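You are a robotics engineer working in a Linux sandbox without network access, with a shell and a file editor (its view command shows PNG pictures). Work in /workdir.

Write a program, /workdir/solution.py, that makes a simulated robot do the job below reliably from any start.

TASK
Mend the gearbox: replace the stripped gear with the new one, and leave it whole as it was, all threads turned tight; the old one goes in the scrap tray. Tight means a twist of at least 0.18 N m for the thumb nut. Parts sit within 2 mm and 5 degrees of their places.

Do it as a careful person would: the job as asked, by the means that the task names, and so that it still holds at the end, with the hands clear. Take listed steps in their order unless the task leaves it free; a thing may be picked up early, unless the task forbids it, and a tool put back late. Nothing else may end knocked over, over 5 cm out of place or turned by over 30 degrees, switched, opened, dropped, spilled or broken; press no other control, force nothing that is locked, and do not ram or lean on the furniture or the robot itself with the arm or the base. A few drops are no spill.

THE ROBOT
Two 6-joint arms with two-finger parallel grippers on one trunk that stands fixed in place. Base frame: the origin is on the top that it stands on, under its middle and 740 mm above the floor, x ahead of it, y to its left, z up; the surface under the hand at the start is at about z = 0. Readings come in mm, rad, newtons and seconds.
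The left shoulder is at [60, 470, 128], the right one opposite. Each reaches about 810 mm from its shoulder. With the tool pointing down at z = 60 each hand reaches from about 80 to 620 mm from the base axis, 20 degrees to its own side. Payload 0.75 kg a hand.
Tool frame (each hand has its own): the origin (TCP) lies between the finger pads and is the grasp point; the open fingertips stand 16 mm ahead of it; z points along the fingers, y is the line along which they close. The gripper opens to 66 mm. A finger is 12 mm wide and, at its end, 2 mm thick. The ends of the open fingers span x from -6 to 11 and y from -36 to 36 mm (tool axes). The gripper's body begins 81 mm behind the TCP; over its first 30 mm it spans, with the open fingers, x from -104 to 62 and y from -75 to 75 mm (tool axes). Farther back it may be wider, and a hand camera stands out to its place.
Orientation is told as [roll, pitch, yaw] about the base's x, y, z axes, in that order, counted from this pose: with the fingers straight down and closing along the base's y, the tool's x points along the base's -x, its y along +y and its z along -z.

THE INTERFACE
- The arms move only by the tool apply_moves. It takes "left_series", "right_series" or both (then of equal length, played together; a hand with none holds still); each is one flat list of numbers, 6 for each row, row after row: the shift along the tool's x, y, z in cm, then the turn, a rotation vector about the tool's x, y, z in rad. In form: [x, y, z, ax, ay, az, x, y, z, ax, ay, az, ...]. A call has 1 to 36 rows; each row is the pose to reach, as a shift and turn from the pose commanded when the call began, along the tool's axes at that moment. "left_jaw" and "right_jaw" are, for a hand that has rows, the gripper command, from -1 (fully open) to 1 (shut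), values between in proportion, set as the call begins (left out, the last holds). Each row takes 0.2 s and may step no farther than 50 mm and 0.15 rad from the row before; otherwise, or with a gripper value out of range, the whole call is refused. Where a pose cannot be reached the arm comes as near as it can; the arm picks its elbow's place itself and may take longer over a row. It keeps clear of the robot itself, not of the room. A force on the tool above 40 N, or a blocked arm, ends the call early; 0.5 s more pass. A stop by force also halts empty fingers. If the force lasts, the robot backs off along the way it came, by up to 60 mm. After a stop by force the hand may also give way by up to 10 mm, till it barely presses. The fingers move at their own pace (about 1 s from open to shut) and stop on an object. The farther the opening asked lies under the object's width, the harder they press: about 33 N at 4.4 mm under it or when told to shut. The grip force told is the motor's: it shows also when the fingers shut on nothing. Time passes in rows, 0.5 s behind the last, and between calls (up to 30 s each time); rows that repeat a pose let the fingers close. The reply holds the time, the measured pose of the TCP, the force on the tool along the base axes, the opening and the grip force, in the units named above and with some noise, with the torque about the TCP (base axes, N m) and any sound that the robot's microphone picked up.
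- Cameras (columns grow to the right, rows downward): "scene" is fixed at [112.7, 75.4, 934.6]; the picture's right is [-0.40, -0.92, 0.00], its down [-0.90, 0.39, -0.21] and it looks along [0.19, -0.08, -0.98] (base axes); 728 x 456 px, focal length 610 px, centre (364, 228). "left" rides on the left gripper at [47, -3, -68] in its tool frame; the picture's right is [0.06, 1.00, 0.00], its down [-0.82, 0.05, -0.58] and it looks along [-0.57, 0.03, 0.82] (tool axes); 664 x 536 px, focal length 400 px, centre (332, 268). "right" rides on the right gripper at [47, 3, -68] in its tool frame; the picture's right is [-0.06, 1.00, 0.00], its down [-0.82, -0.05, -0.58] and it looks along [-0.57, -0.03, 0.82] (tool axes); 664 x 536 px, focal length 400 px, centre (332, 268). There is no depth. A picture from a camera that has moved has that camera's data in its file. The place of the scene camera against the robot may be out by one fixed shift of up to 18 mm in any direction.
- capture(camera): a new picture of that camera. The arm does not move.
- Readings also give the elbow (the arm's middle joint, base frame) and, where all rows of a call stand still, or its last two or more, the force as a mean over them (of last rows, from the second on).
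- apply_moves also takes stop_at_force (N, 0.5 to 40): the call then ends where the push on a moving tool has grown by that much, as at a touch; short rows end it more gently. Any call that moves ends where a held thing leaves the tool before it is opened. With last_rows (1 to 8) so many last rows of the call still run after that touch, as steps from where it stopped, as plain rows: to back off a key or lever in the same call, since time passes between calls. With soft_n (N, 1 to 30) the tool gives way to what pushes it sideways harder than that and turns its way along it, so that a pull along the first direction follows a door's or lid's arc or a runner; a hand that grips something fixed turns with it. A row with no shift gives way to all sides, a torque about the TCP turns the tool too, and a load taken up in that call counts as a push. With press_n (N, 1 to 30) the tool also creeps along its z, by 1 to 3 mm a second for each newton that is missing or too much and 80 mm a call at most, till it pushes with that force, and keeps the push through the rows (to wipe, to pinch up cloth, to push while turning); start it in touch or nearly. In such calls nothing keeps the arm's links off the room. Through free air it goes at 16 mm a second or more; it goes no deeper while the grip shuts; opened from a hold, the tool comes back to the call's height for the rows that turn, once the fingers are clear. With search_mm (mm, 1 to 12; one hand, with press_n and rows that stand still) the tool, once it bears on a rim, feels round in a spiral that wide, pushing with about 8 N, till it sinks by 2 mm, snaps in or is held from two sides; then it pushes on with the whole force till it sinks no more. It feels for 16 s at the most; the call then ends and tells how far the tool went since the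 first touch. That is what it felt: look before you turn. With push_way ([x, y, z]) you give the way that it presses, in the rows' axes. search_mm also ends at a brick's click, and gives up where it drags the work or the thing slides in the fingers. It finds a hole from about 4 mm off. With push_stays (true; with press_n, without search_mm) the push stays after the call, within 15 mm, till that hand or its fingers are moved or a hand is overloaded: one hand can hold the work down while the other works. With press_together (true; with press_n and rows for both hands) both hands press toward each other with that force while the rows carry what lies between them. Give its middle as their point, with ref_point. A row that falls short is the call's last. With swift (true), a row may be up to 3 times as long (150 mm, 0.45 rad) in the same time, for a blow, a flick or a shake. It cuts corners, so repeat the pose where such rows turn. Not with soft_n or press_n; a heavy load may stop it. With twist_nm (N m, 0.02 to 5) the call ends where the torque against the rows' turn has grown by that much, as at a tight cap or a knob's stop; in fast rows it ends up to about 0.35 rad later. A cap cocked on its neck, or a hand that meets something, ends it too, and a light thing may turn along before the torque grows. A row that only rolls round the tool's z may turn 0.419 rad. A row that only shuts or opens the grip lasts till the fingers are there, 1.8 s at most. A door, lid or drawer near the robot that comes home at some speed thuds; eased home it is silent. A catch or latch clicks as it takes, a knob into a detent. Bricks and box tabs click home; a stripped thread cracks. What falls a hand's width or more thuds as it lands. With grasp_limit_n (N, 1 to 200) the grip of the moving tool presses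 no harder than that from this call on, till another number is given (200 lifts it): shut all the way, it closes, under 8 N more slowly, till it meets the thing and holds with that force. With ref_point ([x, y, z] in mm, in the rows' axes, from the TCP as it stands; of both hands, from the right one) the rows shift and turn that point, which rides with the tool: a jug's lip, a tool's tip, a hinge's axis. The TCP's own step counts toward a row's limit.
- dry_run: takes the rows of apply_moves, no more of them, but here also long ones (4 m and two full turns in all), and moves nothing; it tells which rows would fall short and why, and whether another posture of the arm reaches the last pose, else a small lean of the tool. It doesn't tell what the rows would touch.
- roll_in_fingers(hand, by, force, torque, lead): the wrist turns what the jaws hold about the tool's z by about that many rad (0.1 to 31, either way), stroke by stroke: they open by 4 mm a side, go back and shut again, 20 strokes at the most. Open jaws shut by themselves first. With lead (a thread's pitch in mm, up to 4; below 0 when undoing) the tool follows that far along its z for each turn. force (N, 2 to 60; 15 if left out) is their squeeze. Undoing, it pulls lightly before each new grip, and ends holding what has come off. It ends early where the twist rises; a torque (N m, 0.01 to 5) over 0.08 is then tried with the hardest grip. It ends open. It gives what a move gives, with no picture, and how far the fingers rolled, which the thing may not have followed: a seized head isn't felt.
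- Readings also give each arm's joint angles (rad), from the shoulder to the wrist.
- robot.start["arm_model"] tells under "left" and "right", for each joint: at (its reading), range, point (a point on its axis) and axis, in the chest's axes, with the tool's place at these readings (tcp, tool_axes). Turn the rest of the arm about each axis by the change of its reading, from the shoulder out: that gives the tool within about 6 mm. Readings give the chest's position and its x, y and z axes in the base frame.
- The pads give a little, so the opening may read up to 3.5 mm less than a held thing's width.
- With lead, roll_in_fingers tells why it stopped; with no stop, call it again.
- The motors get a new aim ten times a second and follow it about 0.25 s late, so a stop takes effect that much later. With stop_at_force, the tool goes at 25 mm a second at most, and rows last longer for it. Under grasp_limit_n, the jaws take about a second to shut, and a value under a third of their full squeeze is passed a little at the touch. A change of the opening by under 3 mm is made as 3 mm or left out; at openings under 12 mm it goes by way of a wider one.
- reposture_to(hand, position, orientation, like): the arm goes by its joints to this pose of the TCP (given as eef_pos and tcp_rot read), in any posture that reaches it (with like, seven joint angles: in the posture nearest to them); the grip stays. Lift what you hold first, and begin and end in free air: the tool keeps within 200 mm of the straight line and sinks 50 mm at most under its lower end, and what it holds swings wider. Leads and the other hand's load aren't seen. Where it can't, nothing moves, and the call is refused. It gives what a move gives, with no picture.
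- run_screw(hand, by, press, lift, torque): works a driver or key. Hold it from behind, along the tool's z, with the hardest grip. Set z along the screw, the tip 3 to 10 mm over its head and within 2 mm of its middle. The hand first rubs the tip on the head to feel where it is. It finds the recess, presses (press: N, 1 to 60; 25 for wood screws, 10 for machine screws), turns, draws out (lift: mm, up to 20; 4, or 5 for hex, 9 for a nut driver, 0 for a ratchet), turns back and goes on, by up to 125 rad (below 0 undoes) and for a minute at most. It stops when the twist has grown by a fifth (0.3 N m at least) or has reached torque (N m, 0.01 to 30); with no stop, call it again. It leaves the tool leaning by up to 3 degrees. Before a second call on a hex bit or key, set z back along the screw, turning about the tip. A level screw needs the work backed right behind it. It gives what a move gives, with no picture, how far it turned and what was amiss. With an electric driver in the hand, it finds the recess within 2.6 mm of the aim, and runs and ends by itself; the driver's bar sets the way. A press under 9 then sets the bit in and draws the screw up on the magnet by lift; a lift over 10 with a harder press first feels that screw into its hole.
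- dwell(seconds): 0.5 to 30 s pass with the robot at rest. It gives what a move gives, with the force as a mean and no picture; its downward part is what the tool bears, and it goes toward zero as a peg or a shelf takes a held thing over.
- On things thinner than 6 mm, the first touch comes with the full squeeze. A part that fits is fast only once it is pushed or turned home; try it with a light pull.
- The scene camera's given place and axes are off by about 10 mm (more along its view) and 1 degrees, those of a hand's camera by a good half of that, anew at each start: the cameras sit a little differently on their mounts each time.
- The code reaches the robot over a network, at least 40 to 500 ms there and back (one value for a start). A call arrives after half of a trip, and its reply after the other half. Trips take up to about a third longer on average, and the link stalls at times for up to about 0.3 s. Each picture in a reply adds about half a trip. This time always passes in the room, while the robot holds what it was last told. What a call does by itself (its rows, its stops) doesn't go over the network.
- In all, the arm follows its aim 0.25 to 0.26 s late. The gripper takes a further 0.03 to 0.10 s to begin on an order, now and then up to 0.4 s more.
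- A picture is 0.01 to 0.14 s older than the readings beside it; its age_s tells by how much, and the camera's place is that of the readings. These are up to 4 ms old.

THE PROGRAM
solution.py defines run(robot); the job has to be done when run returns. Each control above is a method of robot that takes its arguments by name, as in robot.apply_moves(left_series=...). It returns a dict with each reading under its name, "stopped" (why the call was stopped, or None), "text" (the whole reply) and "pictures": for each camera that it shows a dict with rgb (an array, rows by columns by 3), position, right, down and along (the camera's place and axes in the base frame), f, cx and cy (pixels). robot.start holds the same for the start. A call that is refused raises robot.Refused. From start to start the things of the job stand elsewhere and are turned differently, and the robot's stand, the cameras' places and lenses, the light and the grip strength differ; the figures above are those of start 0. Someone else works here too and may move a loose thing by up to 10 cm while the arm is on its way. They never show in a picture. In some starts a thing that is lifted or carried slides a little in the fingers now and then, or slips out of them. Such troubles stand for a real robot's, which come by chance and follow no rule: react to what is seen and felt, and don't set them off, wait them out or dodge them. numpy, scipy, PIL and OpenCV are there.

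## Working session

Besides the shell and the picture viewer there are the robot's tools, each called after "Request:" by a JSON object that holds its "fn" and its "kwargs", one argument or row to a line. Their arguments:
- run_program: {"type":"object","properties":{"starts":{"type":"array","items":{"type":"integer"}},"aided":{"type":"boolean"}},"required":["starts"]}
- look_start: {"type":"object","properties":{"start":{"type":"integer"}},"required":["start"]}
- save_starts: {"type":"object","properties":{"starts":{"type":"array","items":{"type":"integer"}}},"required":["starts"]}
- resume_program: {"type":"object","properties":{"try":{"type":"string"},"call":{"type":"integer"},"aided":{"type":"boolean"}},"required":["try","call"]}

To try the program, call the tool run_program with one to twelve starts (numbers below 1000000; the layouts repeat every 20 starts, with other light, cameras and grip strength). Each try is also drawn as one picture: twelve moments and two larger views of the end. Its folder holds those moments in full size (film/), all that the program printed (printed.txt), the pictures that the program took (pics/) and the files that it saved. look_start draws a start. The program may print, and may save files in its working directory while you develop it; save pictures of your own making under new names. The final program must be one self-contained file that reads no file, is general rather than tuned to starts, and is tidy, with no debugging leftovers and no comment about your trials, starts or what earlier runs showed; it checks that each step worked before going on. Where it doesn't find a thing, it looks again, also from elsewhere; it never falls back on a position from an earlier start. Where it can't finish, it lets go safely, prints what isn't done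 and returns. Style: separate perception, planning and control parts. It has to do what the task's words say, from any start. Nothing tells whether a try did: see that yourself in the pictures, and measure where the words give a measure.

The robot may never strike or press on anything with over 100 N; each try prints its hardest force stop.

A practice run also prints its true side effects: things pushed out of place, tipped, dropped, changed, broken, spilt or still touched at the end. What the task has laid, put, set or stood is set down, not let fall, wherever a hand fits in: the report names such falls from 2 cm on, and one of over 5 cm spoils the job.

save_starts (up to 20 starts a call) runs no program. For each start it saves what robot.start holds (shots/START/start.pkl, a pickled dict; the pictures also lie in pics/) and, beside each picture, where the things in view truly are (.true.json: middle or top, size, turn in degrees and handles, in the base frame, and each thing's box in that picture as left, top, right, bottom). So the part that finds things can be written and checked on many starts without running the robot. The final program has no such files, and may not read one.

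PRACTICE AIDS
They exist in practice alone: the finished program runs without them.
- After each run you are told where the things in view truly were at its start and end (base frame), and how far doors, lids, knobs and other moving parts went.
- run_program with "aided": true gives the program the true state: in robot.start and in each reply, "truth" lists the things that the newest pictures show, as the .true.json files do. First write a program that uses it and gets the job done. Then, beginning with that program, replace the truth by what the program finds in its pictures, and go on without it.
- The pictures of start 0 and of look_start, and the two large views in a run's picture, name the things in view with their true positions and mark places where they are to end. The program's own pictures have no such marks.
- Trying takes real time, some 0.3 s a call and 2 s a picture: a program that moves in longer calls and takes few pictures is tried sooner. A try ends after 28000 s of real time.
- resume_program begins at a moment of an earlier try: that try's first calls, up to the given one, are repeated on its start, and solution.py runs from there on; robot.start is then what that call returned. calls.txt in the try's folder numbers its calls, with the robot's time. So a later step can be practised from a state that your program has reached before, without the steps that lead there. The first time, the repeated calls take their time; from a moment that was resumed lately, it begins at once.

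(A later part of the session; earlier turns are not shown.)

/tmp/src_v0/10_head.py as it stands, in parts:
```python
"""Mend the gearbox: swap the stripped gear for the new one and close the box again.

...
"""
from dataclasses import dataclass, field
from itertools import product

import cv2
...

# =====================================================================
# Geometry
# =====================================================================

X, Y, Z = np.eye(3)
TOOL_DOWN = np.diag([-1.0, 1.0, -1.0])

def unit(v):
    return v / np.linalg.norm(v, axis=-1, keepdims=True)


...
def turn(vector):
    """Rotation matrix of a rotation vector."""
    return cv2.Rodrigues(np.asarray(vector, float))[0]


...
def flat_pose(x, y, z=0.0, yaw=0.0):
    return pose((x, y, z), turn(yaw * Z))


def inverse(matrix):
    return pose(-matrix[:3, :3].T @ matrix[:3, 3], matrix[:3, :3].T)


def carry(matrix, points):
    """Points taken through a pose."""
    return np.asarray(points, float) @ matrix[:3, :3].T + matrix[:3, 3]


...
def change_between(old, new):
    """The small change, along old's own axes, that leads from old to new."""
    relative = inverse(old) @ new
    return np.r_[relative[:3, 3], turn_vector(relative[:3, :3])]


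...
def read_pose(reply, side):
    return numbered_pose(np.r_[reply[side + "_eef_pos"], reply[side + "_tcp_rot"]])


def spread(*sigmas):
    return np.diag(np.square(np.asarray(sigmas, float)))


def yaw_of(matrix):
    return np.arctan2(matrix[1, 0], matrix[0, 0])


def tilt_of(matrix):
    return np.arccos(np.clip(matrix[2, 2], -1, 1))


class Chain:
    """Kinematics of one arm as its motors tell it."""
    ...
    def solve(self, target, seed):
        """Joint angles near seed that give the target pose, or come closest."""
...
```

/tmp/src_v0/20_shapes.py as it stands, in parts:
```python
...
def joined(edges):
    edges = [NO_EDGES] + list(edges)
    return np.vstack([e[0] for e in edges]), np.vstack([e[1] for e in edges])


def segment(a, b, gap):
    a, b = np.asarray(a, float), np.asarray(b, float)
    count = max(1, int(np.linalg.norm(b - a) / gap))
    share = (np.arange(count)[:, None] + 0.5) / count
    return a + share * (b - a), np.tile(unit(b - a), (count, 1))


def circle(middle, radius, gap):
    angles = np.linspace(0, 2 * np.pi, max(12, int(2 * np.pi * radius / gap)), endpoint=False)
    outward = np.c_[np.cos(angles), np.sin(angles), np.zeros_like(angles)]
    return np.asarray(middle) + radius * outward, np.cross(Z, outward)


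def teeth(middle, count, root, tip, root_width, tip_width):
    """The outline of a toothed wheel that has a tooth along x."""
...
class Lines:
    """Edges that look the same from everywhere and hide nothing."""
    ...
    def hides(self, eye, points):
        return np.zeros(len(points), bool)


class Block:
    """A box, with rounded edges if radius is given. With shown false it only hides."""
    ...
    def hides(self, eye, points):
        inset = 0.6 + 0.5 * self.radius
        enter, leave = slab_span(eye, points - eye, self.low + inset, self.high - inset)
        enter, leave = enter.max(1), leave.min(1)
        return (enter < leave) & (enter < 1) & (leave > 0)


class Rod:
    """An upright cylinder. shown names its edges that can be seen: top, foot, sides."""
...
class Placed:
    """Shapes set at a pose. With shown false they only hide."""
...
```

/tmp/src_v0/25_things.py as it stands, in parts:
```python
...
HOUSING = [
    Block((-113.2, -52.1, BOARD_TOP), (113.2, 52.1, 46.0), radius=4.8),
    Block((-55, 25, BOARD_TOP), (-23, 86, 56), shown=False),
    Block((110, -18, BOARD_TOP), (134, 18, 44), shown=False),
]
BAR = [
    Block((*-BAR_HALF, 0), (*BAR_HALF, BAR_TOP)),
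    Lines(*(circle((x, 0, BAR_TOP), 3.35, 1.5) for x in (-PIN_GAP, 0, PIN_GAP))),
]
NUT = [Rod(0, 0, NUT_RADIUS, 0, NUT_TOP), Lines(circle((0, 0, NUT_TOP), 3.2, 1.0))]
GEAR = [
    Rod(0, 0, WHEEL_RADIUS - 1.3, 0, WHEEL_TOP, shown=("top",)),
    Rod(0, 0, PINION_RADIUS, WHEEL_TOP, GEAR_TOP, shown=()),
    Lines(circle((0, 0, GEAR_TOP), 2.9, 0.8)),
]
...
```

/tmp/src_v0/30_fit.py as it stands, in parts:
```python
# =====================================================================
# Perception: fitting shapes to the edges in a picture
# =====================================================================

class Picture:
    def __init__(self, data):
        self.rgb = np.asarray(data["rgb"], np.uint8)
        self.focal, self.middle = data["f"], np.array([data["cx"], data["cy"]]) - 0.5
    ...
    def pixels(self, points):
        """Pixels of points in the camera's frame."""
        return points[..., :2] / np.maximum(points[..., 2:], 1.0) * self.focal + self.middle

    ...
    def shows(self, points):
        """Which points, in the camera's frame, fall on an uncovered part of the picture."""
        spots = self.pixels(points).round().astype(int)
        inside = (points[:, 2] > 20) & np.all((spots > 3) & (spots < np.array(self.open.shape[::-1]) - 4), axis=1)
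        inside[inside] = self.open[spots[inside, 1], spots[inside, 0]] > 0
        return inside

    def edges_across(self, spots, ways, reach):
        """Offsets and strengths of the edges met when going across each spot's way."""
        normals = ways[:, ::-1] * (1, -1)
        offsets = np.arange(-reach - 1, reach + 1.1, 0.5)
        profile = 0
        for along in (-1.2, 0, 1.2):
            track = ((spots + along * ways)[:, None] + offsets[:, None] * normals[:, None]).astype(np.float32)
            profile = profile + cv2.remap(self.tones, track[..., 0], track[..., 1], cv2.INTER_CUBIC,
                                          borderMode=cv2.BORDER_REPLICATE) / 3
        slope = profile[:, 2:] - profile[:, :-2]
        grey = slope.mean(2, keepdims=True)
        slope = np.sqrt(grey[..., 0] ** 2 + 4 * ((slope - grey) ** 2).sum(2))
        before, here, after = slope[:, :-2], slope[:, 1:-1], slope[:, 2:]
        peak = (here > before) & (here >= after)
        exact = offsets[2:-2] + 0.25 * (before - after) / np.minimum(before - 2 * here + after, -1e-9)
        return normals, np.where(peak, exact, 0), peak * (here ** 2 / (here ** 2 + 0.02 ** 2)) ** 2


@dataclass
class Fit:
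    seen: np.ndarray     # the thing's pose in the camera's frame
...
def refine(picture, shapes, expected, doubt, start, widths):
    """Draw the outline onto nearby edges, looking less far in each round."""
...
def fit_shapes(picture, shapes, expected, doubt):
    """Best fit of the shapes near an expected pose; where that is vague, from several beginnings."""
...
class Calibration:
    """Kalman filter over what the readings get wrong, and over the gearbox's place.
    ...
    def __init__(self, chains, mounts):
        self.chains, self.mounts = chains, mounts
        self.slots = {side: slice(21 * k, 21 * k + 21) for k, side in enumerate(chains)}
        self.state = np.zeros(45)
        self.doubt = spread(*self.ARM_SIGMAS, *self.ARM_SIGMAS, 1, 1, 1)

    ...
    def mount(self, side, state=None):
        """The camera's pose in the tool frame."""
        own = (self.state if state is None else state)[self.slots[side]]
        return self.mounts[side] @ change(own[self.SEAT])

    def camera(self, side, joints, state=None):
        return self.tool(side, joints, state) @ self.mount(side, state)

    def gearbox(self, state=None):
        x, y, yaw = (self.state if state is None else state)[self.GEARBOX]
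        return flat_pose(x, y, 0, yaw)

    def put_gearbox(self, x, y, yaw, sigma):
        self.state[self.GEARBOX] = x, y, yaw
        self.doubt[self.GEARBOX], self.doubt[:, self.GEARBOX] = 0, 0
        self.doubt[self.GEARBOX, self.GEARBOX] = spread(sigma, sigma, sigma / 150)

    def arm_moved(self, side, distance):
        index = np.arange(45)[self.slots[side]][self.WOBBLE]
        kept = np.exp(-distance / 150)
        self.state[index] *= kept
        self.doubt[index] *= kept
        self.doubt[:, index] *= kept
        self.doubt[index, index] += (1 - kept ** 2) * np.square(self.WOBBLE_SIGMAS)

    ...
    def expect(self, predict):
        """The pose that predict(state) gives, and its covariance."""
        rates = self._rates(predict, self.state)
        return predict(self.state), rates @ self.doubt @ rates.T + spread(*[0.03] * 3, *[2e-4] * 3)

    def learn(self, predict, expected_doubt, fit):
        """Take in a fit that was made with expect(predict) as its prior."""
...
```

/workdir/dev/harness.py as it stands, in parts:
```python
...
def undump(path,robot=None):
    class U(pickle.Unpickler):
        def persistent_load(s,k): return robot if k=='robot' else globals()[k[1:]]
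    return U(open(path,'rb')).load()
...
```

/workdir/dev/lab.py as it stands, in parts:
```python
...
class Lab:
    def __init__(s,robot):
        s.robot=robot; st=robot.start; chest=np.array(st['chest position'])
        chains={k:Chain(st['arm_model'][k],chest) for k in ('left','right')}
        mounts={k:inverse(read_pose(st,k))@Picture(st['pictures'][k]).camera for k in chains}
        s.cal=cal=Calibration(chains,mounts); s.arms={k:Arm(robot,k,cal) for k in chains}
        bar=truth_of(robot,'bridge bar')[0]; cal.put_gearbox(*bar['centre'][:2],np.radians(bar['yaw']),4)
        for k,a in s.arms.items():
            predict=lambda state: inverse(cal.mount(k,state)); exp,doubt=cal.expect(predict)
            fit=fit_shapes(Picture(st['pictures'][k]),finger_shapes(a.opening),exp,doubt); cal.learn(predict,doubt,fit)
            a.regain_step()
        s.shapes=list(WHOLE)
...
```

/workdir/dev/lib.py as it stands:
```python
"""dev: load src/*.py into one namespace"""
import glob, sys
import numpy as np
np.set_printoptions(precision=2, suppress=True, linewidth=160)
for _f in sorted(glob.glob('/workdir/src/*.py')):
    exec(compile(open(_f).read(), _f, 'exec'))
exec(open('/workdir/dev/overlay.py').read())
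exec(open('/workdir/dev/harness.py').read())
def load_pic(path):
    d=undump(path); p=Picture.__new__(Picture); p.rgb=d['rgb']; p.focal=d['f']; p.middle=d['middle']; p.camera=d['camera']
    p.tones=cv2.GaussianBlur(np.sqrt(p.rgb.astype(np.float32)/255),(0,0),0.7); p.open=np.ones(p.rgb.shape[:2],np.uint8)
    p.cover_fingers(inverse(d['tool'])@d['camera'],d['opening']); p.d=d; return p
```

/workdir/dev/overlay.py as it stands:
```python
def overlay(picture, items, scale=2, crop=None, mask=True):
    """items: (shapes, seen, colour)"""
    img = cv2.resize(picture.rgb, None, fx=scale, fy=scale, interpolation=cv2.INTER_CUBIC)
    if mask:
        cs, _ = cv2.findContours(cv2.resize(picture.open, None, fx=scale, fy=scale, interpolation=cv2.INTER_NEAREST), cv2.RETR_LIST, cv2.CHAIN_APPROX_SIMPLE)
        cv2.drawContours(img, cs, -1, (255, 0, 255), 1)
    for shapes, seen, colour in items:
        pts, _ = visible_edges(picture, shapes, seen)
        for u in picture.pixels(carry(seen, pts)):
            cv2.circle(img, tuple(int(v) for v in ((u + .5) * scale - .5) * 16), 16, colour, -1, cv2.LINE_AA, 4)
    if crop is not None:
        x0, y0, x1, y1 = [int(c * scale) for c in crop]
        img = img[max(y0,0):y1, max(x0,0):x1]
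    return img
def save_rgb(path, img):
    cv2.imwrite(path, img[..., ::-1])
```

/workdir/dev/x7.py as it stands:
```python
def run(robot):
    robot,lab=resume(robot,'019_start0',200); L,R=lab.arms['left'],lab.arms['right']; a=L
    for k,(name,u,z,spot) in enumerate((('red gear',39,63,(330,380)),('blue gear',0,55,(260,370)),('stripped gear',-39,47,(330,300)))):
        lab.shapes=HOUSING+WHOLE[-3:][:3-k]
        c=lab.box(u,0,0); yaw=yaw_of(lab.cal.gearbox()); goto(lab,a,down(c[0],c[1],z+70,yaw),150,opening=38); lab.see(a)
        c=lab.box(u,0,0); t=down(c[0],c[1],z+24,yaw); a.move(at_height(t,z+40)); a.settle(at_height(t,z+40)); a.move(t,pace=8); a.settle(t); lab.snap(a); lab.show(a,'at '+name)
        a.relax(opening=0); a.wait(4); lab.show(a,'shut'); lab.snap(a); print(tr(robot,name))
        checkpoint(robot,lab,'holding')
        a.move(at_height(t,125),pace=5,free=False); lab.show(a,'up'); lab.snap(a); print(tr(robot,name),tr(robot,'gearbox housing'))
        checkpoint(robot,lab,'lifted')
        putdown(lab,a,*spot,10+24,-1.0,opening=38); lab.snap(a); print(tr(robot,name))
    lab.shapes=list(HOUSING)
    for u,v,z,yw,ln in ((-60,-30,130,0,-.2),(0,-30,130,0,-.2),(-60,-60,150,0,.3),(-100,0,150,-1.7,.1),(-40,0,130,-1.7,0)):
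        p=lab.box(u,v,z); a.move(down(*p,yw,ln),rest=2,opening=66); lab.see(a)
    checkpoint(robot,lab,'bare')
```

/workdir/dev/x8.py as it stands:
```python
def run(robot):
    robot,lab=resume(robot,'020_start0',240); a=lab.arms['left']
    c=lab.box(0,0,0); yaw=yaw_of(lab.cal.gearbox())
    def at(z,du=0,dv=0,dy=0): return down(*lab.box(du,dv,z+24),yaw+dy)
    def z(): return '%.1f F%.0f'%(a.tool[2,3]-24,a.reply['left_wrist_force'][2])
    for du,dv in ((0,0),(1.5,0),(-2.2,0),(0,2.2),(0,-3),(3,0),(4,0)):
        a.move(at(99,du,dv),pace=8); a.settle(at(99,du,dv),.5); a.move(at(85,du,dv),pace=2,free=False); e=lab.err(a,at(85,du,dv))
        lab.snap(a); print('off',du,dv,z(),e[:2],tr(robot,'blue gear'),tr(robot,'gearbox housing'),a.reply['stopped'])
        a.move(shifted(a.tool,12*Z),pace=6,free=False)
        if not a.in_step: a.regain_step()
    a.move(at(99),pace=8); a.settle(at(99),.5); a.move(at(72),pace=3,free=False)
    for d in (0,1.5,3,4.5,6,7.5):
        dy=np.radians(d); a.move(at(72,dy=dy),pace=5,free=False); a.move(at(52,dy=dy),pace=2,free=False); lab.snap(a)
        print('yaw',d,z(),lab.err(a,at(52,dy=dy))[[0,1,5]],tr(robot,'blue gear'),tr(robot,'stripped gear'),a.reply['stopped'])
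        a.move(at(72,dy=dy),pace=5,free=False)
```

View /tmp/m.png

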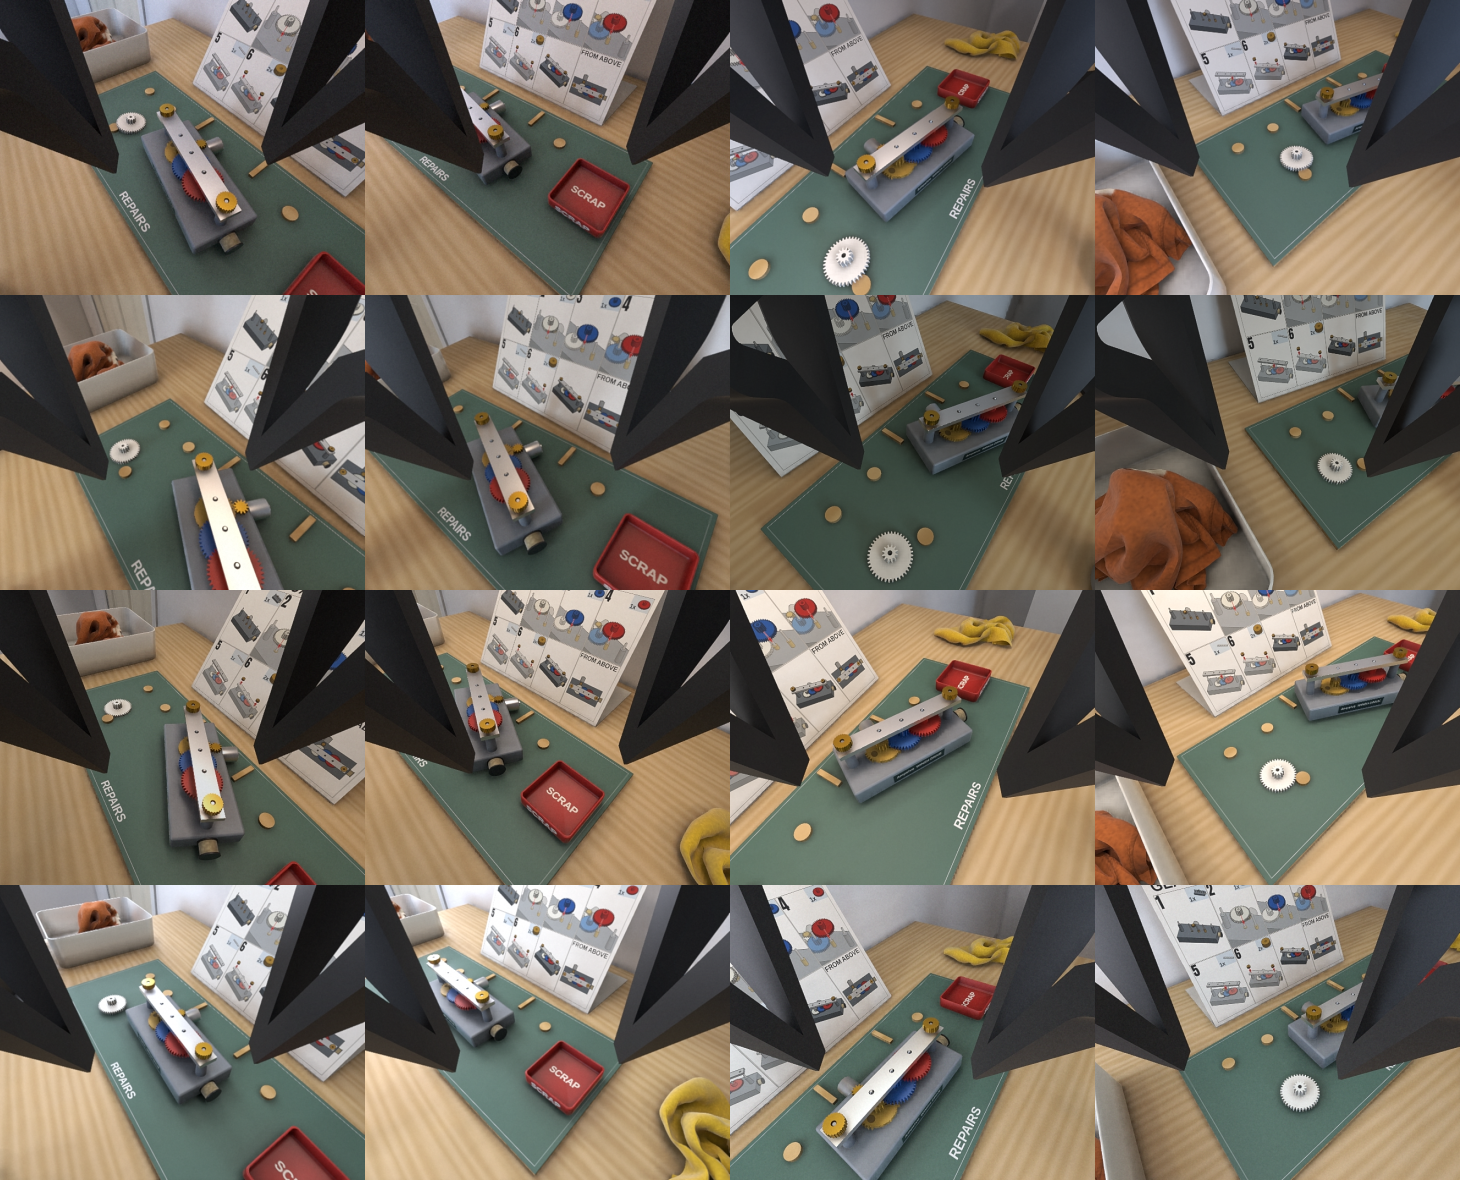

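```bash
cd /workdir; cat > dev/col.py <<'EOF'
exec(open('/workdir/dev/lib.py').read())
def survey(s,run='026'):
    d=undump('runs/%s_start%d/log.pkl'%(run,s)); cal=d['cal']; out=[]
    for l in d['log']:
        p=load_pic('runs/%s_start%d/p_%03d.pkl'%(run,s,l['n'])); p.camera=cal.camera(l['side'],l['joints']); p.l=l; out.append(p)
    T={}
    for p in out: T.update({t['name']:t for t in p.d['truth']})
    return cal,out,T,d
def ring(r0,r1,z,c=(0,0)):
    g=np.mgrid[-r1:r1:2.,-r1:r1:2.].reshape(2,-1).T; r=np.linalg.norm(g,axis=1); g=g[(r>=r0)&(r<=r1)]; return np.c_[g+c,np.full(len(g),z)]
if __name__=='__main__':
  from collections import defaultdict
  S=defaultdict(list)
  WH=HOUSING+[Placed(BAR,flat_pose(0,0,85))]+[Placed(NUT,flat_pose(x,0,93)) for x in (-94,94)]+[Placed(GEAR,flat_pose(x,0,z),shown=False) for x,z in ((-39,47),(0,55),(39,63))]+[Rod(x,0,9,46,85) for x in (-94,94)]
  for s in (104,109,115,119):
    cal,P,T,_=survey(s); B=cal.gearbox(); b=T['bridge bar']; toB=inverse(flat_pose(*b['centre'][:2],0,np.radians(b['yaw'])))
    loc=lambda n,k='centre':carry(toB,T[n][k])
    smp={'red':ring(13,26,69,(39,0)),'blue':ring(13,26,61),'strip':ring(13,26,53,(-39,0)),'nut':np.vstack([ring(5,10,107,(x,0)) for x in (-94,94)]),
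         'housing':np.vstack([ring(0,12,46,(x,y)) for x in (-85,85) for y in (-32,32)]),'bar':np.vstack([ring(0,10,93,(x,0)) for x in (-65,-20,20,65)]),
         'white':ring(14,22,loc('new gear')[2]-4,loc('new gear')[:2]),'tray':ring(20,32,14,loc('scrap tray')[:2]),'table':ring(0,30,0,carry(toB,(T['repair board']['centre'][0]-190,0,0))[:2])}
    for p in P:
        L=np.log(cv2.GaussianBlur(p.rgb.astype(np.float32),(0,0),1)+4); a=L[...,0]-L[...,1]; bb=L[...,2]-L[...,1]
        g=(a<-.12)&(bb<-.03)&(a>-.7)&(bb>-.45)&(p.open>0)&(L[...,1]>np.log(35)); ref=np.median(L[g],axis=0); S['ref'].append([[ref[0]-ref[1],ref[2]-ref[1],ref[1]]])
        f=np.dstack([a-(ref[0]-ref[1]),bb-(ref[2]-ref[1]),L.max(2)-ref[1]]); S['green'].append(f[g][::200])
        seen=inverse(p.camera)@B; eye=inverse(seen)[:3,3]
        for k,pts in smp.items():
            ok=p.shows(carry(seen,pts))&~np.any([w.hides(eye,pts+[0,0,.5]) for w in WH],axis=0); u=p.pixels(carry(seen,pts[ok])).round().astype(int); S[k].append(f[u[:,1],u[:,0]])
  for k,v in S.items(): v=np.vstack(v); print('%8s'%k,len(v),*[np.percentile(v[:,i],[2,10,50,90,98]) for i in range(3)])
EOF
python3 dev/col.py
```

```text
     ref 48 [-0.24 -0.22 -0.19 -0.16 -0.15] [-0.13 -0.13 -0.1  -0.06 -0.05] [4.29 4.35 4.61 4.8  4.85]
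   green 16933 [-0.04 -0.02  0.    0.04  0.06] [-0.04 -0.03  0.    0.02  0.04] [-0.41 -0.17  0.    0.13  0.19]
     red 5601 [0.23 0.52 1.11 1.45 1.53] [-0.1  -0.03  0.01  0.09  0.17] [-0.53 -0.26  0.18  0.51  0.7 ]
    blue 4693 [-0.51 -0.41 -0.13  0.19  0.54] [0.02 0.28 0.56 0.69 0.73] [-0.55 -0.36  0.01  0.33  0.69]
   strip 5193 [0.18 0.28 0.42 0.45 0.47] [-0.69 -0.65 -0.49 -0.01  0.14] [-0.54 -0.29  0.19  0.52  0.7 ]
     nut 4107 [0.19 0.24 0.47 0.52 0.56] [-1.17 -1.07 -0.93 -0.19  0.06] [-0.3  -0.03  0.53  0.9   1.07]
 housing 11453 [0.16 0.17 0.19 0.22 0.26] [0.06 0.1  0.13 0.15 0.16] [-0.16 -0.02  0.19  0.39  0.67]
     bar 12282 [0.16 0.18 0.23 0.28 0.31] [-0.01  0.03  0.07  0.12  0.15] [0.06 0.29 0.76 0.98 1.09]
   white 4529 [0.17 0.2  0.23 0.25 0.26] [0.02 0.04 0.06 0.08 0.09] [0.2  0.56 0.73 0.85 0.91]
    tray 10591 [0.36 0.59 1.32 1.48 1.52] [-0.1  -0.04  0.01  0.04  0.07] [0.05 0.18 0.39 0.54 0.74]
   table 11145 [0.34 0.34 0.38 0.41 0.43] [-0.24 -0.22 -0.19 -0.15 -0.12] [0.4  0.45 0.57 0.67 0.7 ]
```

```bash
cd /workdir; cat > src/25_things.py <<'EOF'


# =====================================================================
# Perception: the things of the job
# =====================================================================
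# The gearbox's frame lies on the table under the middle of its bar, x along the bar
# toward the winch drum. A loose part's frame is at the middle of its underside.

BOARD_TOP, HOUSING_TOP, POST_TOP, PIN_TOP, STUD_TOP = 10.0, 46.0, 85.0, 95.6, 105.0
PINS, BOSS_TOPS, STUDS = (-39.0, 0.0, 39.0), (46.4, 54.4, 62.4), (-94.0, 94.0)
THREAD_PITCH, THREAD_LENGTH = 1.0, 6.0
TRAY_FLOOR, TRAY_RIM = 4.0, 26.0
FINGERTIP = 16.0


def dots(xs, ys):
    return np.array(list(product(xs, ys)), float)


def rings(*radii):
    return np.vstack([circle((0, 0, 0), radius, radius / 3)[0][:, :2] for radius in radii])


def square(half, z):
    corners = [(-half, -half, z), (half, -half, z), (half, half, z), (-half, half, z)]
    return joined(segment(np.add(a, unit(np.subtract(b, a)) * 9), np.add(b, unit(np.subtract(a, b)) * 9), 3.0)
                  for a, b in zip(corners, corners[1:] + corners[:1]))


@dataclass
class Kind:
    """What things of one sort have in common."""
    shapes: list                # the outline as seen from afar
    face: tuple                 # a height, and points there that have the thing's colour
    around: np.ndarray          # points beside it that do not
    size: tuple = (0, 0, 0)     # half length, half width, height
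    detail: list = None         # the outline as seen from close by
    teeth: int = 0              # of a round thing
    tip_height: float = 0.0     # of the fingertips over its underside, in a grasp
    width: float = 0.0          # the opening that the gripper reads on it


def gear_kind(width):
    body = [Rod(0, 0, 31.7, 0, 6, shown=()), Rod(0, 0, 10.8, 6, 20, shown=()), Lines(circle((0, 0, 20), 3.15, 0.8))]
    return Kind(body + [Lines(circle((0, 0, 6), 30.3, 1.5))], (6, rings(19, 25)), rings(40), (31.5, 31.5, 20),
                body + [Lines(teeth((0, 0, 6), 40, 28.15, 31.4, 2.9, 1.25))], 40, tip_height=8.0, width=width)


PINION_GEAR, HUB_GEAR = gear_kind(15.9), gear_kind(17.8)
NUT = Kind([Rod(0, 0, 12.25, 0, 14, shown=("top", "foot", "sides")), Lines(circle((0, 0, 14), 3.2, 1.0))],
           (14, rings(6, 9)), rings(20), (12.5, 12.5, 14),
           [Rod(0, 0, 12.0, 0, 14, shown=()), Lines(circle((0, 0, 14), 3.2, 0.7)),
            Lines(*(teeth((0, 0, z), 24, 11.8, 12.5, 2.2, 0.8) for z in (0, 14)))], 24, tip_height=3.5, width=23.7)
BAR = Kind([Block((-108, -15, 0), (108, 15, 8)), Lines(*(circle((x, 0, 8), 3.35, 1.5) for x in PINS + STUDS))],
           (8, dots(range(-102, 103, 17), (-9, 9))),
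           np.vstack([dots(range(-90, 91, 30), (-25, 25)), dots((-118, 118), (-8, -3, 3, 8))]), (108, 15, 8),
           tip_height=1.5, width=29.6)
TRAY = Kind([Lines(square(50, TRAY_RIM), square(47, TRAY_RIM))], (TRAY_RIM, square(41, 0)[0][::4, :2]),
            square(64, 0)[0][::5, :2], (50, 50, TRAY_RIM))

HOUSING = [
    Block((-113.2, -52.1, BOARD_TOP), (113.2, 52.1, HOUSING_TOP), radius=4.8),
    Block((-55, 25, BOARD_TOP), (-23, 86, 56), shown=False),
    Block((110, -18, BOARD_TOP), (134, 18, 44), shown=False),
    *(Rod(x, 0, 8.3, HOUSING_TOP, POST_TOP, shown=("sides",)) for x in STUDS),
    *(Rod(x, 0, 3.3, POST_TOP, STUD_TOP - 1, shown=()) for x in STUDS),
    *(Rod(x, 0, 5.75, HOUSING_TOP, top) for x, top in zip(PINS, BOSS_TOPS)),
    *(Rod(x, 0, 3.3, HOUSING_TOP, PIN_TOP - 2, shown=()) for x in PINS),
    Lines(*(circle((x, 0, STUD_TOP), 2.1, 1.0) for x in STUDS), *(circle((x, 0, PIN_TOP), 1.6, 1.0) for x in PINS)),
]
HOUSING_COLOURS = [
    ("grey", HOUSING_TOP, dots((-105, -90, -75, 75, 90, 105), (-44, -32, 32, 44))),
    ("not grey", HOUSING_TOP, np.vstack([dots((-100, -75, 0, 25, 50, 75, 100), (-68, 68)), dots((-130, 130), (-45, -35, 35, 45))])),
]

# Straight stretches of a finger's outline in the tool frame, y counted from its inner face.
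FINGER_EDGES = np.array([[[13.63, 14.43, -12.65], [8.84, 3.79, 11.55]],
                         [[6.40, 0.05, 16.00], [0.00, 0.00, 16.00]],
                         [[-4.34, 0.68, 9.35], [-19.80, 4.96, -32.60]]])
FINGER_COVER = np.array([[8.5, -0.3, 17], [-2, -0.3, 17], [-25, 6.0, -45], [-5, 90, -45], [21, 90, -28], [17, 22, -28]])


def on_both_fingers(points, opening):
    return [(points + (0, opening / 2, 0)) * (1, side, 1) for side in (-1, 1)]


def finger_shapes(opening):
    return [Lines(*(segment(a, b, 1.2) for finger in on_both_fingers(FINGER_EDGES, opening) for a, b in finger))]


@dataclass(eq=False)
class Part:
    """A thing of the job. It is seated in the gearbox, lies at a place, or is held with a grip."""
    name: str
    kind: Kind
    colour: str
    seat: np.ndarray = None     # where it belongs, in the gearbox's frame
    seated: bool = False
    place: np.ndarray = None    # where it was last seen lying, in the base frame
    grip: np.ndarray = None     # how it is held, in the tool frame

    @property
    def colours(self):
        height, points = self.kind.face
        return [(self.colour, height, points), ("not " + self.colour, height, self.kind.around)]
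EOF
python3 - <<'EOF'
p='/workdir/src/30_fit.py'; s=open(p).read()
s=s.replace('''# Perception: fitting shapes to the edges in a picture
# =====================================================================

class Picture:
    def __init__(self, data):
''','''# Perception: pictures, search by colour, fitting shapes to edges
# =====================================================================

# Ranges of log(red / green), log(blue / green) and log(brightness), taken against the board.
COLOURS = {
    "green": ((-0.11, 0.09), (-0.09, 0.09), (-1.0, 0.6)),
    "grey": ((0.11, 0.33), (-0.04, 0.24), (-0.5, 9)),
    "white": ((0.11, 0.33), (-0.04, 0.24), (0.25, 9)),
    "wood": ((0.27, 0.52), (-0.33, -0.07), (0.0, 9)),
    "red": ((0.55, 9), (-0.25, 0.3), (-9, 9)),
    "blue": ((-9, 0.15), (0.28, 9), (-9, 9)),
    "brass": ((0.15, 0.7), (-9, -0.34), (-9, 9)),
}


class Picture:
    def __init__(self, data, side=None, joints=None):
        self.side, self.joints = side, joints
''')
s=s.replace('''    def edges_across(self''','''    @cached_property
    def tints(self):
        """Each pixel's colour against that of the green board, which takes out light and colour cast."""
        red, green, blue = np.log(cv2.GaussianBlur(self.rgb, (0, 0), 1.0).astype(np.float32) + 4).transpose(2, 0, 1)
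        tints = np.dstack([red - green, blue - green, np.maximum(np.maximum(red, green), blue)])
        board = (red < green - 0.04) & (blue < green + 0.05) & (red + blue < 2 * green - 0.14) & (green > 3.5)
        board &= self.open > 0
        usual = (-0.19, -0.1, np.median(tints[..., 2][self.open > 0]) - 0.3)
        return tints - np.float32(np.median(tints[board], axis=0) if board.sum() > 3000 else usual)

    def colour_at(self, name, points, unseen):
        """How well points in the base frame have a colour, from 0 to 1."""
        ahead = carry(inverse(self.camera), points.reshape(-1, 3))
        shown = self.shows(ahead)
        columns, rows = self.pixels(ahead[shown]).round().astype(int).T
        tints, (low, high) = self.tints[rows, columns], np.transpose(COLOURS[name.split()[-1]])
        match = np.clip(np.minimum(tints - low, high - tints) / (0.05, 0.05, 0.25) + 0.5, 0, 1).prod(1)
        values = np.full(len(ahead), unseen, np.float32)
        values[shown] = 1 - match if name.startswith("not") else match
        return values.reshape(points.shape[:-1])

    def edges_across(self''')
s=s.replace('''@dataclass
class Fit:''','''def level_grid(xs, ys, z):
    return np.stack(np.broadcast_arrays(xs[:, None], ys[None, :], z), axis=-1).astype(float)


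def search_colours(picture, colours, near, reach, turns=(0.0,), cell=3.0, count=3):
    """The level poses, within reach of near, at which a pattern of colours matches best; with their scores."""
    margin = int(max(np.linalg.norm(points, axis=1).max() for _, _, points in colours) / cell) + 1
    half = int(reach / cell)
    steps, size = cell * np.arange(-half - margin, half + margin + 1), 2 * half + 1
    layers = [picture.colour_at(name, level_grid(near[0, 3] + steps, near[1, 3] + steps, near[2, 3] + z), 0.25)
              for name, z, _ in colours]
    yaws = yaw_of(near) + np.asarray(turns)
    scores = np.ones((len(yaws), size, size), np.float32)
    for score, yaw in zip(scores, yaws):
        for layer, (_, _, points) in zip(layers, colours):
            corners = (points @ turn(yaw * Z)[:2, :2].T / cell).round().astype(int) + margin
            score *= sum(layer[i:i + size, j:j + size] for i, j in corners) / len(corners)
    best = cv2.GaussianBlur(scores.max(0), (0, 0), 0.8) ** (1 / len(colours))
    found, apart = [], int(20 / cell)
    for _ in range(count):
        i, j = np.unravel_index(best.argmax(), best.shape)
        place = near[:3, 3] + cell * np.array([i - half, j - half, 0])
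        found.append((flat_pose(*place, yaws[scores[:, i, j].argmax()]), best[i, j]))
        best[max(i - apart, 0):i + apart, max(j - apart, 0):j + apart] = 0
    return found


@dataclass
class Fit:''')
s=s.replace('''

# =====================================================================
# Perception: self-calibration''','''

def fit_thing(picture, kind, expected, doubt, others=()):
    """Fit a thing by its plain outline and then, if it is close enough, by its teeth."""
    fit = fit_shapes(picture, kind.shapes + list(others), expected, doubt)
    if not kind.teeth or not fit.count or np.linalg.norm(fit.seen[:3, 3]) > 6 * kind.size[0] + 70:
        return fit
    doubt = doubt + spread(0, 0, 0, 0, 0, 1)
    starts = [fit.seen @ flat_pose(0, 0, 0, phase * 2 * np.pi / kind.teeth) for phase in (-0.25, 0, 0.25, 0.5)]
    fits = [refine(picture, kind.detail + list(others), expected, doubt, start, (3, 2, 1.5, 1, 1)) for start in starts]
    return max(fits, key=lambda fit: fit.merit)


# =====================================================================
# Perception: self-calibration''')
s=s.replace('''        self.doubt = spread(*self.ARM_SIGMAS, *self.ARM_SIGMAS, 1, 1, 1)''','''        self.doubt = spread(*self.ARM_SIGMAS, *self.ARM_SIGMAS, 100, 100, 1)''')
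s=s.replace('''    def arm_moved(self''','''    def gearbox_moved(self, sigma):
        self.doubt[self.GEARBOX, self.GEARBOX] += spread(sigma, sigma, sigma / 100)

    def arm_moved(self''')
open(p,'w').write(s)
p='/workdir/src/10_head.py'; s=open(p).read()
s=s.replace("from dataclasses import dataclass, field\n","from dataclasses import dataclass\nfrom functools import cached_property\n")
open(p,'w').write(s)
EOF
cat > src/40_bench.py <<'EOF'


# =====================================================================
# Perception: what is known of the bench
# =====================================================================

class Bench:
    """Where the gearbox and the parts are, kept up to date from the hand cameras' pictures."""
    MIDDLE = flat_pose(320, 0, 0, -np.pi / 2)
    XS, YS = np.arange(100, 560, 3.0), np.arange(-480, 480, 3.0)

    def __init__(self, start):
        chains = {side: Chain(start["arm_model"][side], np.array(start["chest position"])) for side in SIDES}
        mounts = {side: inverse(read_pose(start, side)) @ Picture(start["pictures"][side]).camera for side in SIDES}
        self.calibration = Calibration(chains, mounts)
        self.calibration.put_gearbox(self.MIDDLE)
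        self.nuts = [Part(side + " nut", NUT, "brass", flat_pose(x, 0, 93), True) for side, x in zip(SIDES, STUDS)]
        self.bar = Part("bar", BAR, "grey", flat_pose(0, 0, POST_TOP), True)
        self.red = Part("red gear", HUB_GEAR, "red", flat_pose(PINS[2], 0, 63), True)
        self.blue = Part("blue gear", PINION_GEAR, "blue", flat_pose(PINS[1], 0, 55), True)
        self.old = Part("stripped gear", PINION_GEAR, "brass", flat_pose(PINS[0], 0, 47), True)
        self.new = Part("new gear", PINION_GEAR, "white", self.old.seat)
        self.tray = Part("scrap tray", TRAY, "red")
        self.parts = [*self.nuts, self.bar, self.red, self.blue, self.old, self.new, self.tray]
        self.levels = np.full((len(self.XS), len(self.YS)), np.nan)

    @property
    def gearbox(self):
        return self.calibration.gearbox()

    def pose_of(self, part):
        return self.gearbox @ part.seat if part.seated else part.place

    def aim_picture(self, picture):
        """Give a picture the camera's pose as it is now believed to be."""
        picture.camera = self.calibration.camera(picture.side, picture.joints)
        return picture

    def tool_in(self, picture):
        return self.calibration.tool(picture.side, picture.joints)

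    def see_fingers(self, picture, opening):
        """Learn how the camera sits on the hand from the fingers' outline."""
        def predict(state):
            return inverse(self.calibration.mount(picture.side, state))
        expected, doubt = self.calibration.expect(predict)
        fit = fit_shapes(picture, finger_shapes(opening), expected, doubt)
        if fit.share > 0.8:
            self.calibration.learn(predict, doubt, fit)
        return fit.share > 0.8

    def gearbox_shapes(self, picture, without=None):
        shapes = list(HOUSING)
        for part in self.parts:
            if part.seated and part is not without:
                shapes.append(Placed(part.kind.shapes, part.seat, shown=part.kind is BAR))
                if part.kind is NUT:
                    shapes.append(Rod(part.seat[0, 3], 0, 13.5, part.seat[2, 3], part.seat[2, 3] + 21, shown=()))
            elif part.grip is not None and part is not without:
                shapes.append(Placed(part.kind.shapes, inverse(self.gearbox) @ self.tool_in(picture) @ part.grip, False))
        return shapes

    def gearbox_colours(self):
        colours = list(HOUSING_COLOURS)
        for part in self.parts:
            if part.seated:
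                name, height, points = part.colours[0]
                colours.append((name, height + part.seat[2, 3], points + part.seat[:2, 3]))
        return colours

    def see_gearbox(self, picture, reach=130, swing=0.8):
        """Fit the gearbox where it is expected, else search for it; learn from the fit."""
        calibration, shapes = self.calibration, self.gearbox_shapes(picture)

        def predict(state):
            return inverse(calibration.camera(picture.side, picture.joints, state)) @ calibration.gearbox(state)

        def sound(fit):
            return fit.share > 0.7 and fit.count > 40 and fit.cost < 30

        expected, belief = calibration.expect(predict)
        doubt, fit = belief, None
        if belief[0, 0] + belief[1, 1] < 9 ** 2:
            fit = fit_shapes(picture, shapes, expected, doubt)
        if fit is None or not sound(fit):
            doubt = spread(5, 5, *np.minimum(np.sqrt(np.diag(belief)[2:5]), (8, 0.04, 0.04)), 0.05)
            guesses = search_colours(picture, self.gearbox_colours(), self.gearbox, reach,
                                     np.arange(-swing, swing, 0.07), cell=4.0, count=2)
            starts = [inverse(picture.camera) @ guess for guess, score in guesses if score > 0.3]
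            fit = max((fit_shapes(picture, shapes, start, doubt) for start in starts + [expected]),
                      key=lambda fit: sound(fit) * fit.merit * min(fit.count, 150))
            if not sound(fit):
                return False
            gone = change_between(expected, fit.seen)
            if gone @ np.linalg.solve(belief + fit.doubt, gone) > 25:
                calibration.gearbox_moved(3 + np.linalg.norm(gone[:2]) + 100 * abs(gone[5]))
        calibration.learn(predict, doubt, fit)
        self.aim_picture(picture)
        return True

    def fit_part(self, picture, part, expected, sigmas):
        """The part's pose in the base frame, if the picture shows it near the expected one."""
        others = [Placed(self.gearbox_shapes(picture, part), inverse(expected) @ self.gearbox, shown=False)]
        fit = fit_thing(picture, part.kind, inverse(picture.camera) @ expected, spread(*sigmas), others)
        where = picture.camera @ fit.seen
        name, height, points = part.colours[0]
        points = np.c_[points, np.full(len(points), height + 0.5)]
        points = points[~others[0].hides(carry(inverse(expected), picture.camera[:3, 3]), points)]
        match = picture.colour_at(name, carry(where, points), np.nan)
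        coloured = np.isfinite(match).sum() > 2 and np.nanmean(match) > 0.35
        return where if coloured and fit.share > 0.55 and fit.count > 25 and fit.cost < 30 else None

    def see_lying(self, picture, part, sigma):
        """Measure a loose part anew, about sigma from where it was last seen."""
        lean = 0.01 + sigma / 100 + 0.3 * tilt_of(part.place)
        where = self.fit_part(picture, part, part.place, (sigma, sigma, sigma, lean, lean, sigma / 100))
        if where is not None:
            part.place = where
        return where is not None

    def see_held(self, picture, part):
        """Measure how a part sits in the fingers; it may have slid or swung between them."""
        tool = self.tool_in(picture)
        for wide in (1, 4):
            sigmas = wide * np.array([1.2, 1.2, 1.0, 0.015, 0.025, 0.015])
            where = self.fit_part(picture, part, tool @ part.grip, sigmas)
            if where is not None:
                part.grip = inverse(tool) @ where
                return True
        return False

    def find_lying(self, picture, part, near, reach):
        """Search a picture for a part that lies on the board or the table."""
        turns = (0.0,) if part.kind.teeth else np.arange(-np.pi / 2, np.pi / 2, 0.06)
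        level = flat_pose(near[0, 3], near[1, 3], BOARD_TOP, yaw_of(near))
        for guess, score in search_colours(picture, part.colours, level, reach, turns, min(3.0, part.kind.size[1] / 6)):
            taken = any(other is not part and other.kind is part.kind and other.colour == part.colour
                        and other.place is not None and np.linalg.norm(other.place[:2, 3] - guess[:2, 3]) < 20
                        for other in self.parts)
            on_gearbox = np.all(np.abs(carry(inverse(self.gearbox), guess[:3, 3])[:2]) < (113, 52))
            if score > 0.6 and not taken and not on_gearbox:
                lean = 0.12 if part.kind.teeth else 0.03
                where = self.fit_part(picture, part, guess, (4, 4, 5, lean, lean, 0.05))
                if where is not None:
                    part.place = where
                    return True
        return False

    def map_ground(self, pictures):
        """Find where the board, or the table beside it, is bare."""
        def seen_as(name, z):
            grid = level_grid(self.XS, self.YS, z)
            views = [picture.colour_at(name, grid, 0) * (np.linalg.norm(grid - picture.camera[:3, 3], axis=-1) < 600)
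                     for picture in map(self.aim_picture, pictures)]
            return cv2.morphologyEx((np.max(views, axis=0) > 0.6).astype(np.uint8), cv2.MORPH_CLOSE, np.ones((2, 2)))
        green, wood = seen_as("green", BOARD_TOP), seen_as("wood", 0.0)
        solid = cv2.findNonZero(cv2.morphologyEx(green, cv2.MORPH_OPEN, np.ones((7, 7))))
        if solid is not None:
            board = cv2.fillConvexPoly(np.zeros_like(green), cv2.boxPoints(cv2.minAreaRect(solid)).astype(np.int32), 1)
            self.levels[(wood > 0) & (cv2.dilate(board, np.ones((5, 5))) == 0)] = 0.0
            self.levels[(green > 0) & (board > 0)] = BOARD_TOP
EOF
python3 - <<'EOF'
p='/workdir/src/30_fit.py'; s=open(p).read()
a=s.index('    def put_gearbox'); b=s.index('    def gearbox_moved')
s=s[:a]+'''    def put_gearbox(self, where):
        self.state[self.GEARBOX] = where[0, 3], where[1, 3], yaw_of(where)

'''+s[b:]
open(p,'w').write(s)
p='/workdir/src/10_head.py'; s=open(p).read()
s=s.replace("X, Y, Z = np.eye(3)\n","SIDES = (\"left\", \"right\")\nX, Y, Z = np.eye(3)\n")
open(p,'w').write(s)
EOF
cat > dev/t3.py <<'EOF'
exec(open('/workdir/dev/col.py').read().split("if __name__")[0])
import time
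ims=[]
for s in (104,109,115,119):
    cal,P,T,d=survey(s); st=d['start']; b=Bench(st); out=[]
    for k in SIDES: out.append(b.see_fingers(Picture(st['pictures'][k],k),st[k+'_gripper_width']))
    _fs=fit_shapes; last=[]
    for i,p in enumerate(P):
        p.side,p.joints=p.l['side'],p.l['joints']; b.aim_picture(p); t=time.time()
        ok=b.see_gearbox(p,*((260,np.pi) if i==0 else ())); 
        f=refine(p,b.gearbox_shapes(p),inverse(p.camera)@b.gearbox,spread(*[.01]*3,*[1e-4]*3),inverse(p.camera)@b.gearbox,(1,))
        out.append('%d:%.2f/%d(%.1fs)'%(ok,f.share,f.count,time.time()-t))
    bar=T['bridge bar']; print(s,*out); print('  box',b.gearbox[:2,3],np.degrees(yaw_of(b.gearbox)),bar['centre'],bar['yaw'])
    toT=flat_pose(*bar['centre'][:2],0,np.radians(bar['yaw']))@inverse(b.gearbox)
    for part,n in ((b.new,'new gear'),(b.tray,'scrap tray')):
        o=[]
        for p in P:
            b.aim_picture(p); part.place=None
            if b.find_lying(p,part,Bench.MIDDLE,450): o.append('%s%.0f'%((carry(toT@part.place,(0,0,part.kind.size[2]/2))-T[n]['centre']).round(),np.degrees(tilt_of(part.place))))
            else: o.append('-')
        print('  ',n,T[n]['tilt'],*o)
    b.map_ground(P); ims.append(np.nan_to_num(b.levels*12+120,nan=0).astype(np.uint8)[::-1,::-1])
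cv2.imwrite('/tmp/m.png',cv2.resize(np.vstack([np.hstack(ims[:2]),np.hstack(ims[2:])]),None,fx=2,fy=2,interpolation=cv2.INTER_NEAREST))
EOF
python3 dev/t3.py
```

```text
104 True True 1:0.91/521(1.8s) 1:0.92/259(0.1s) 1:0.93/422(0.1s) 1:0.93/441(0.1s) 1:0.94/450(0.1s) 1:0.95/187(0.1s) 1:0.94/535(2.0s) 1:0.91/310(0.1s) 1:0.95/454(0.1s) 1:0.96/372(0.1s) 1:0.94/410(0.2s) 1:0.97/146(0.1s)
  box [365.07  -2.64] -101.6854834443897 [367.0, -4.0, 89.0] -102.0
   new gear 7 [ 1. -0. -0.]8 - - [-3.  8. -7.]4 - - [ 1. -1. -2.]7 [-2.  4.  1.]2 - [-2. -5.  7.]8 - [-0. -2.  1.]10
   scrap tray 0 - [-2. -1.  2.]0 - - - [-2.  1. -1.]0 [-4.  8.  5.]1 - [-3.  8.  4.]1 - [-1.  3.  1.]1 -
109 True True 1:0.97/356(2.3s) 1:0.89/416(0.3s) 1:0.98/404(0.1s) 1:0.95/337(0.1s) 1:0.94/388(0.1s) 1:0.95/194(0.1s) 1:0.94/447(1.8s) 1:0.89/133(0.1s) 1:0.95/503(0.2s) 1:0.94/316(0.2s) 1:0.96/467(0.2s) 1:0.95/171(0.1s)
  box [312.05 -95.63] -114.00412942295598 [313.0, -100.0, 89.0] -115.0
   new gear 0 [ 0. -4.  4.]1 - - [ 1. -5.  3.]0 - - [ 2. -1. -4.]5 [ 1. -0. -1.]1 - - - -
   scrap tray 0 - [-1.  0.  1.]0 - - - [-1.  8.  4.]2 [-1.  6.  1.]1 - [-1.  5.  2.]2 - - -
115 False True 1:0.94/506(2.1s) 1:0.93/372(0.3s) 1:0.98/384(0.2s) 1:0.97/388(0.2s) 1:0.95/388(0.2s) 1:0.97/197(0.1s) 1:0.95/489(2.0s) 1:0.95/487(0.2s) 1:0.95/430(0.2s) 1:0.95/307(0.6s) 1:0.95/477(0.2s) 1:0.97/152(0.1s)
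  box [389.06  11.74] -116.13923649965368 [385.0, 8.0, 89.0] -117.0
   new gear 0 [ 1. -1.  1.]1 - - [ 2. -1.  0.]0 - - [ 254. -387.    4.]1 [ 4. -2. -5.]2 - - - [ 2.  3. -2.]2
   scrap tray 0 - [-4. -1.  4.]2 - - - [-1.  1. -1.]0 [-4.  9.  3.]1 - [-1.  7.  3.]2 - [ 0. 13.  5.]1 -
119 True True 1:0.92/526(2.2s) 1:0.89/454(0.3s) 1:0.95/423(0.2s) 1:0.91/380(0.2s) 1:0.90/427(0.2s) 1:0.96/179(0.1s) 1:0.96/500(2.1s) 1:0.94/256(0.2s) 1:0.99/354(0.1s) 1:0.96/391(0.2s) 1:0.97/471(0.2s) 1:0.98/140(0.1s)
  box [372.42  87.36] -91.24298205000237 [363.0, 85.0, 89.0] -91.0
   new gear 0 [-1.  4. -4.]2 - - [-2.  4. -3.]2 - - [ 271. -352.   -1.]2 [  3.  -3. -11.]2 - [-2. -4.  4.]4 - [ -5.   8. -11.]1
   scrap tray 0 [ 1.  1. -0.]0 [-3. -3.  7.]2 - - - [1. 7. 4.]1 [-1.  5.  5.]1 - - - [0. 3. 2.]1 -
```

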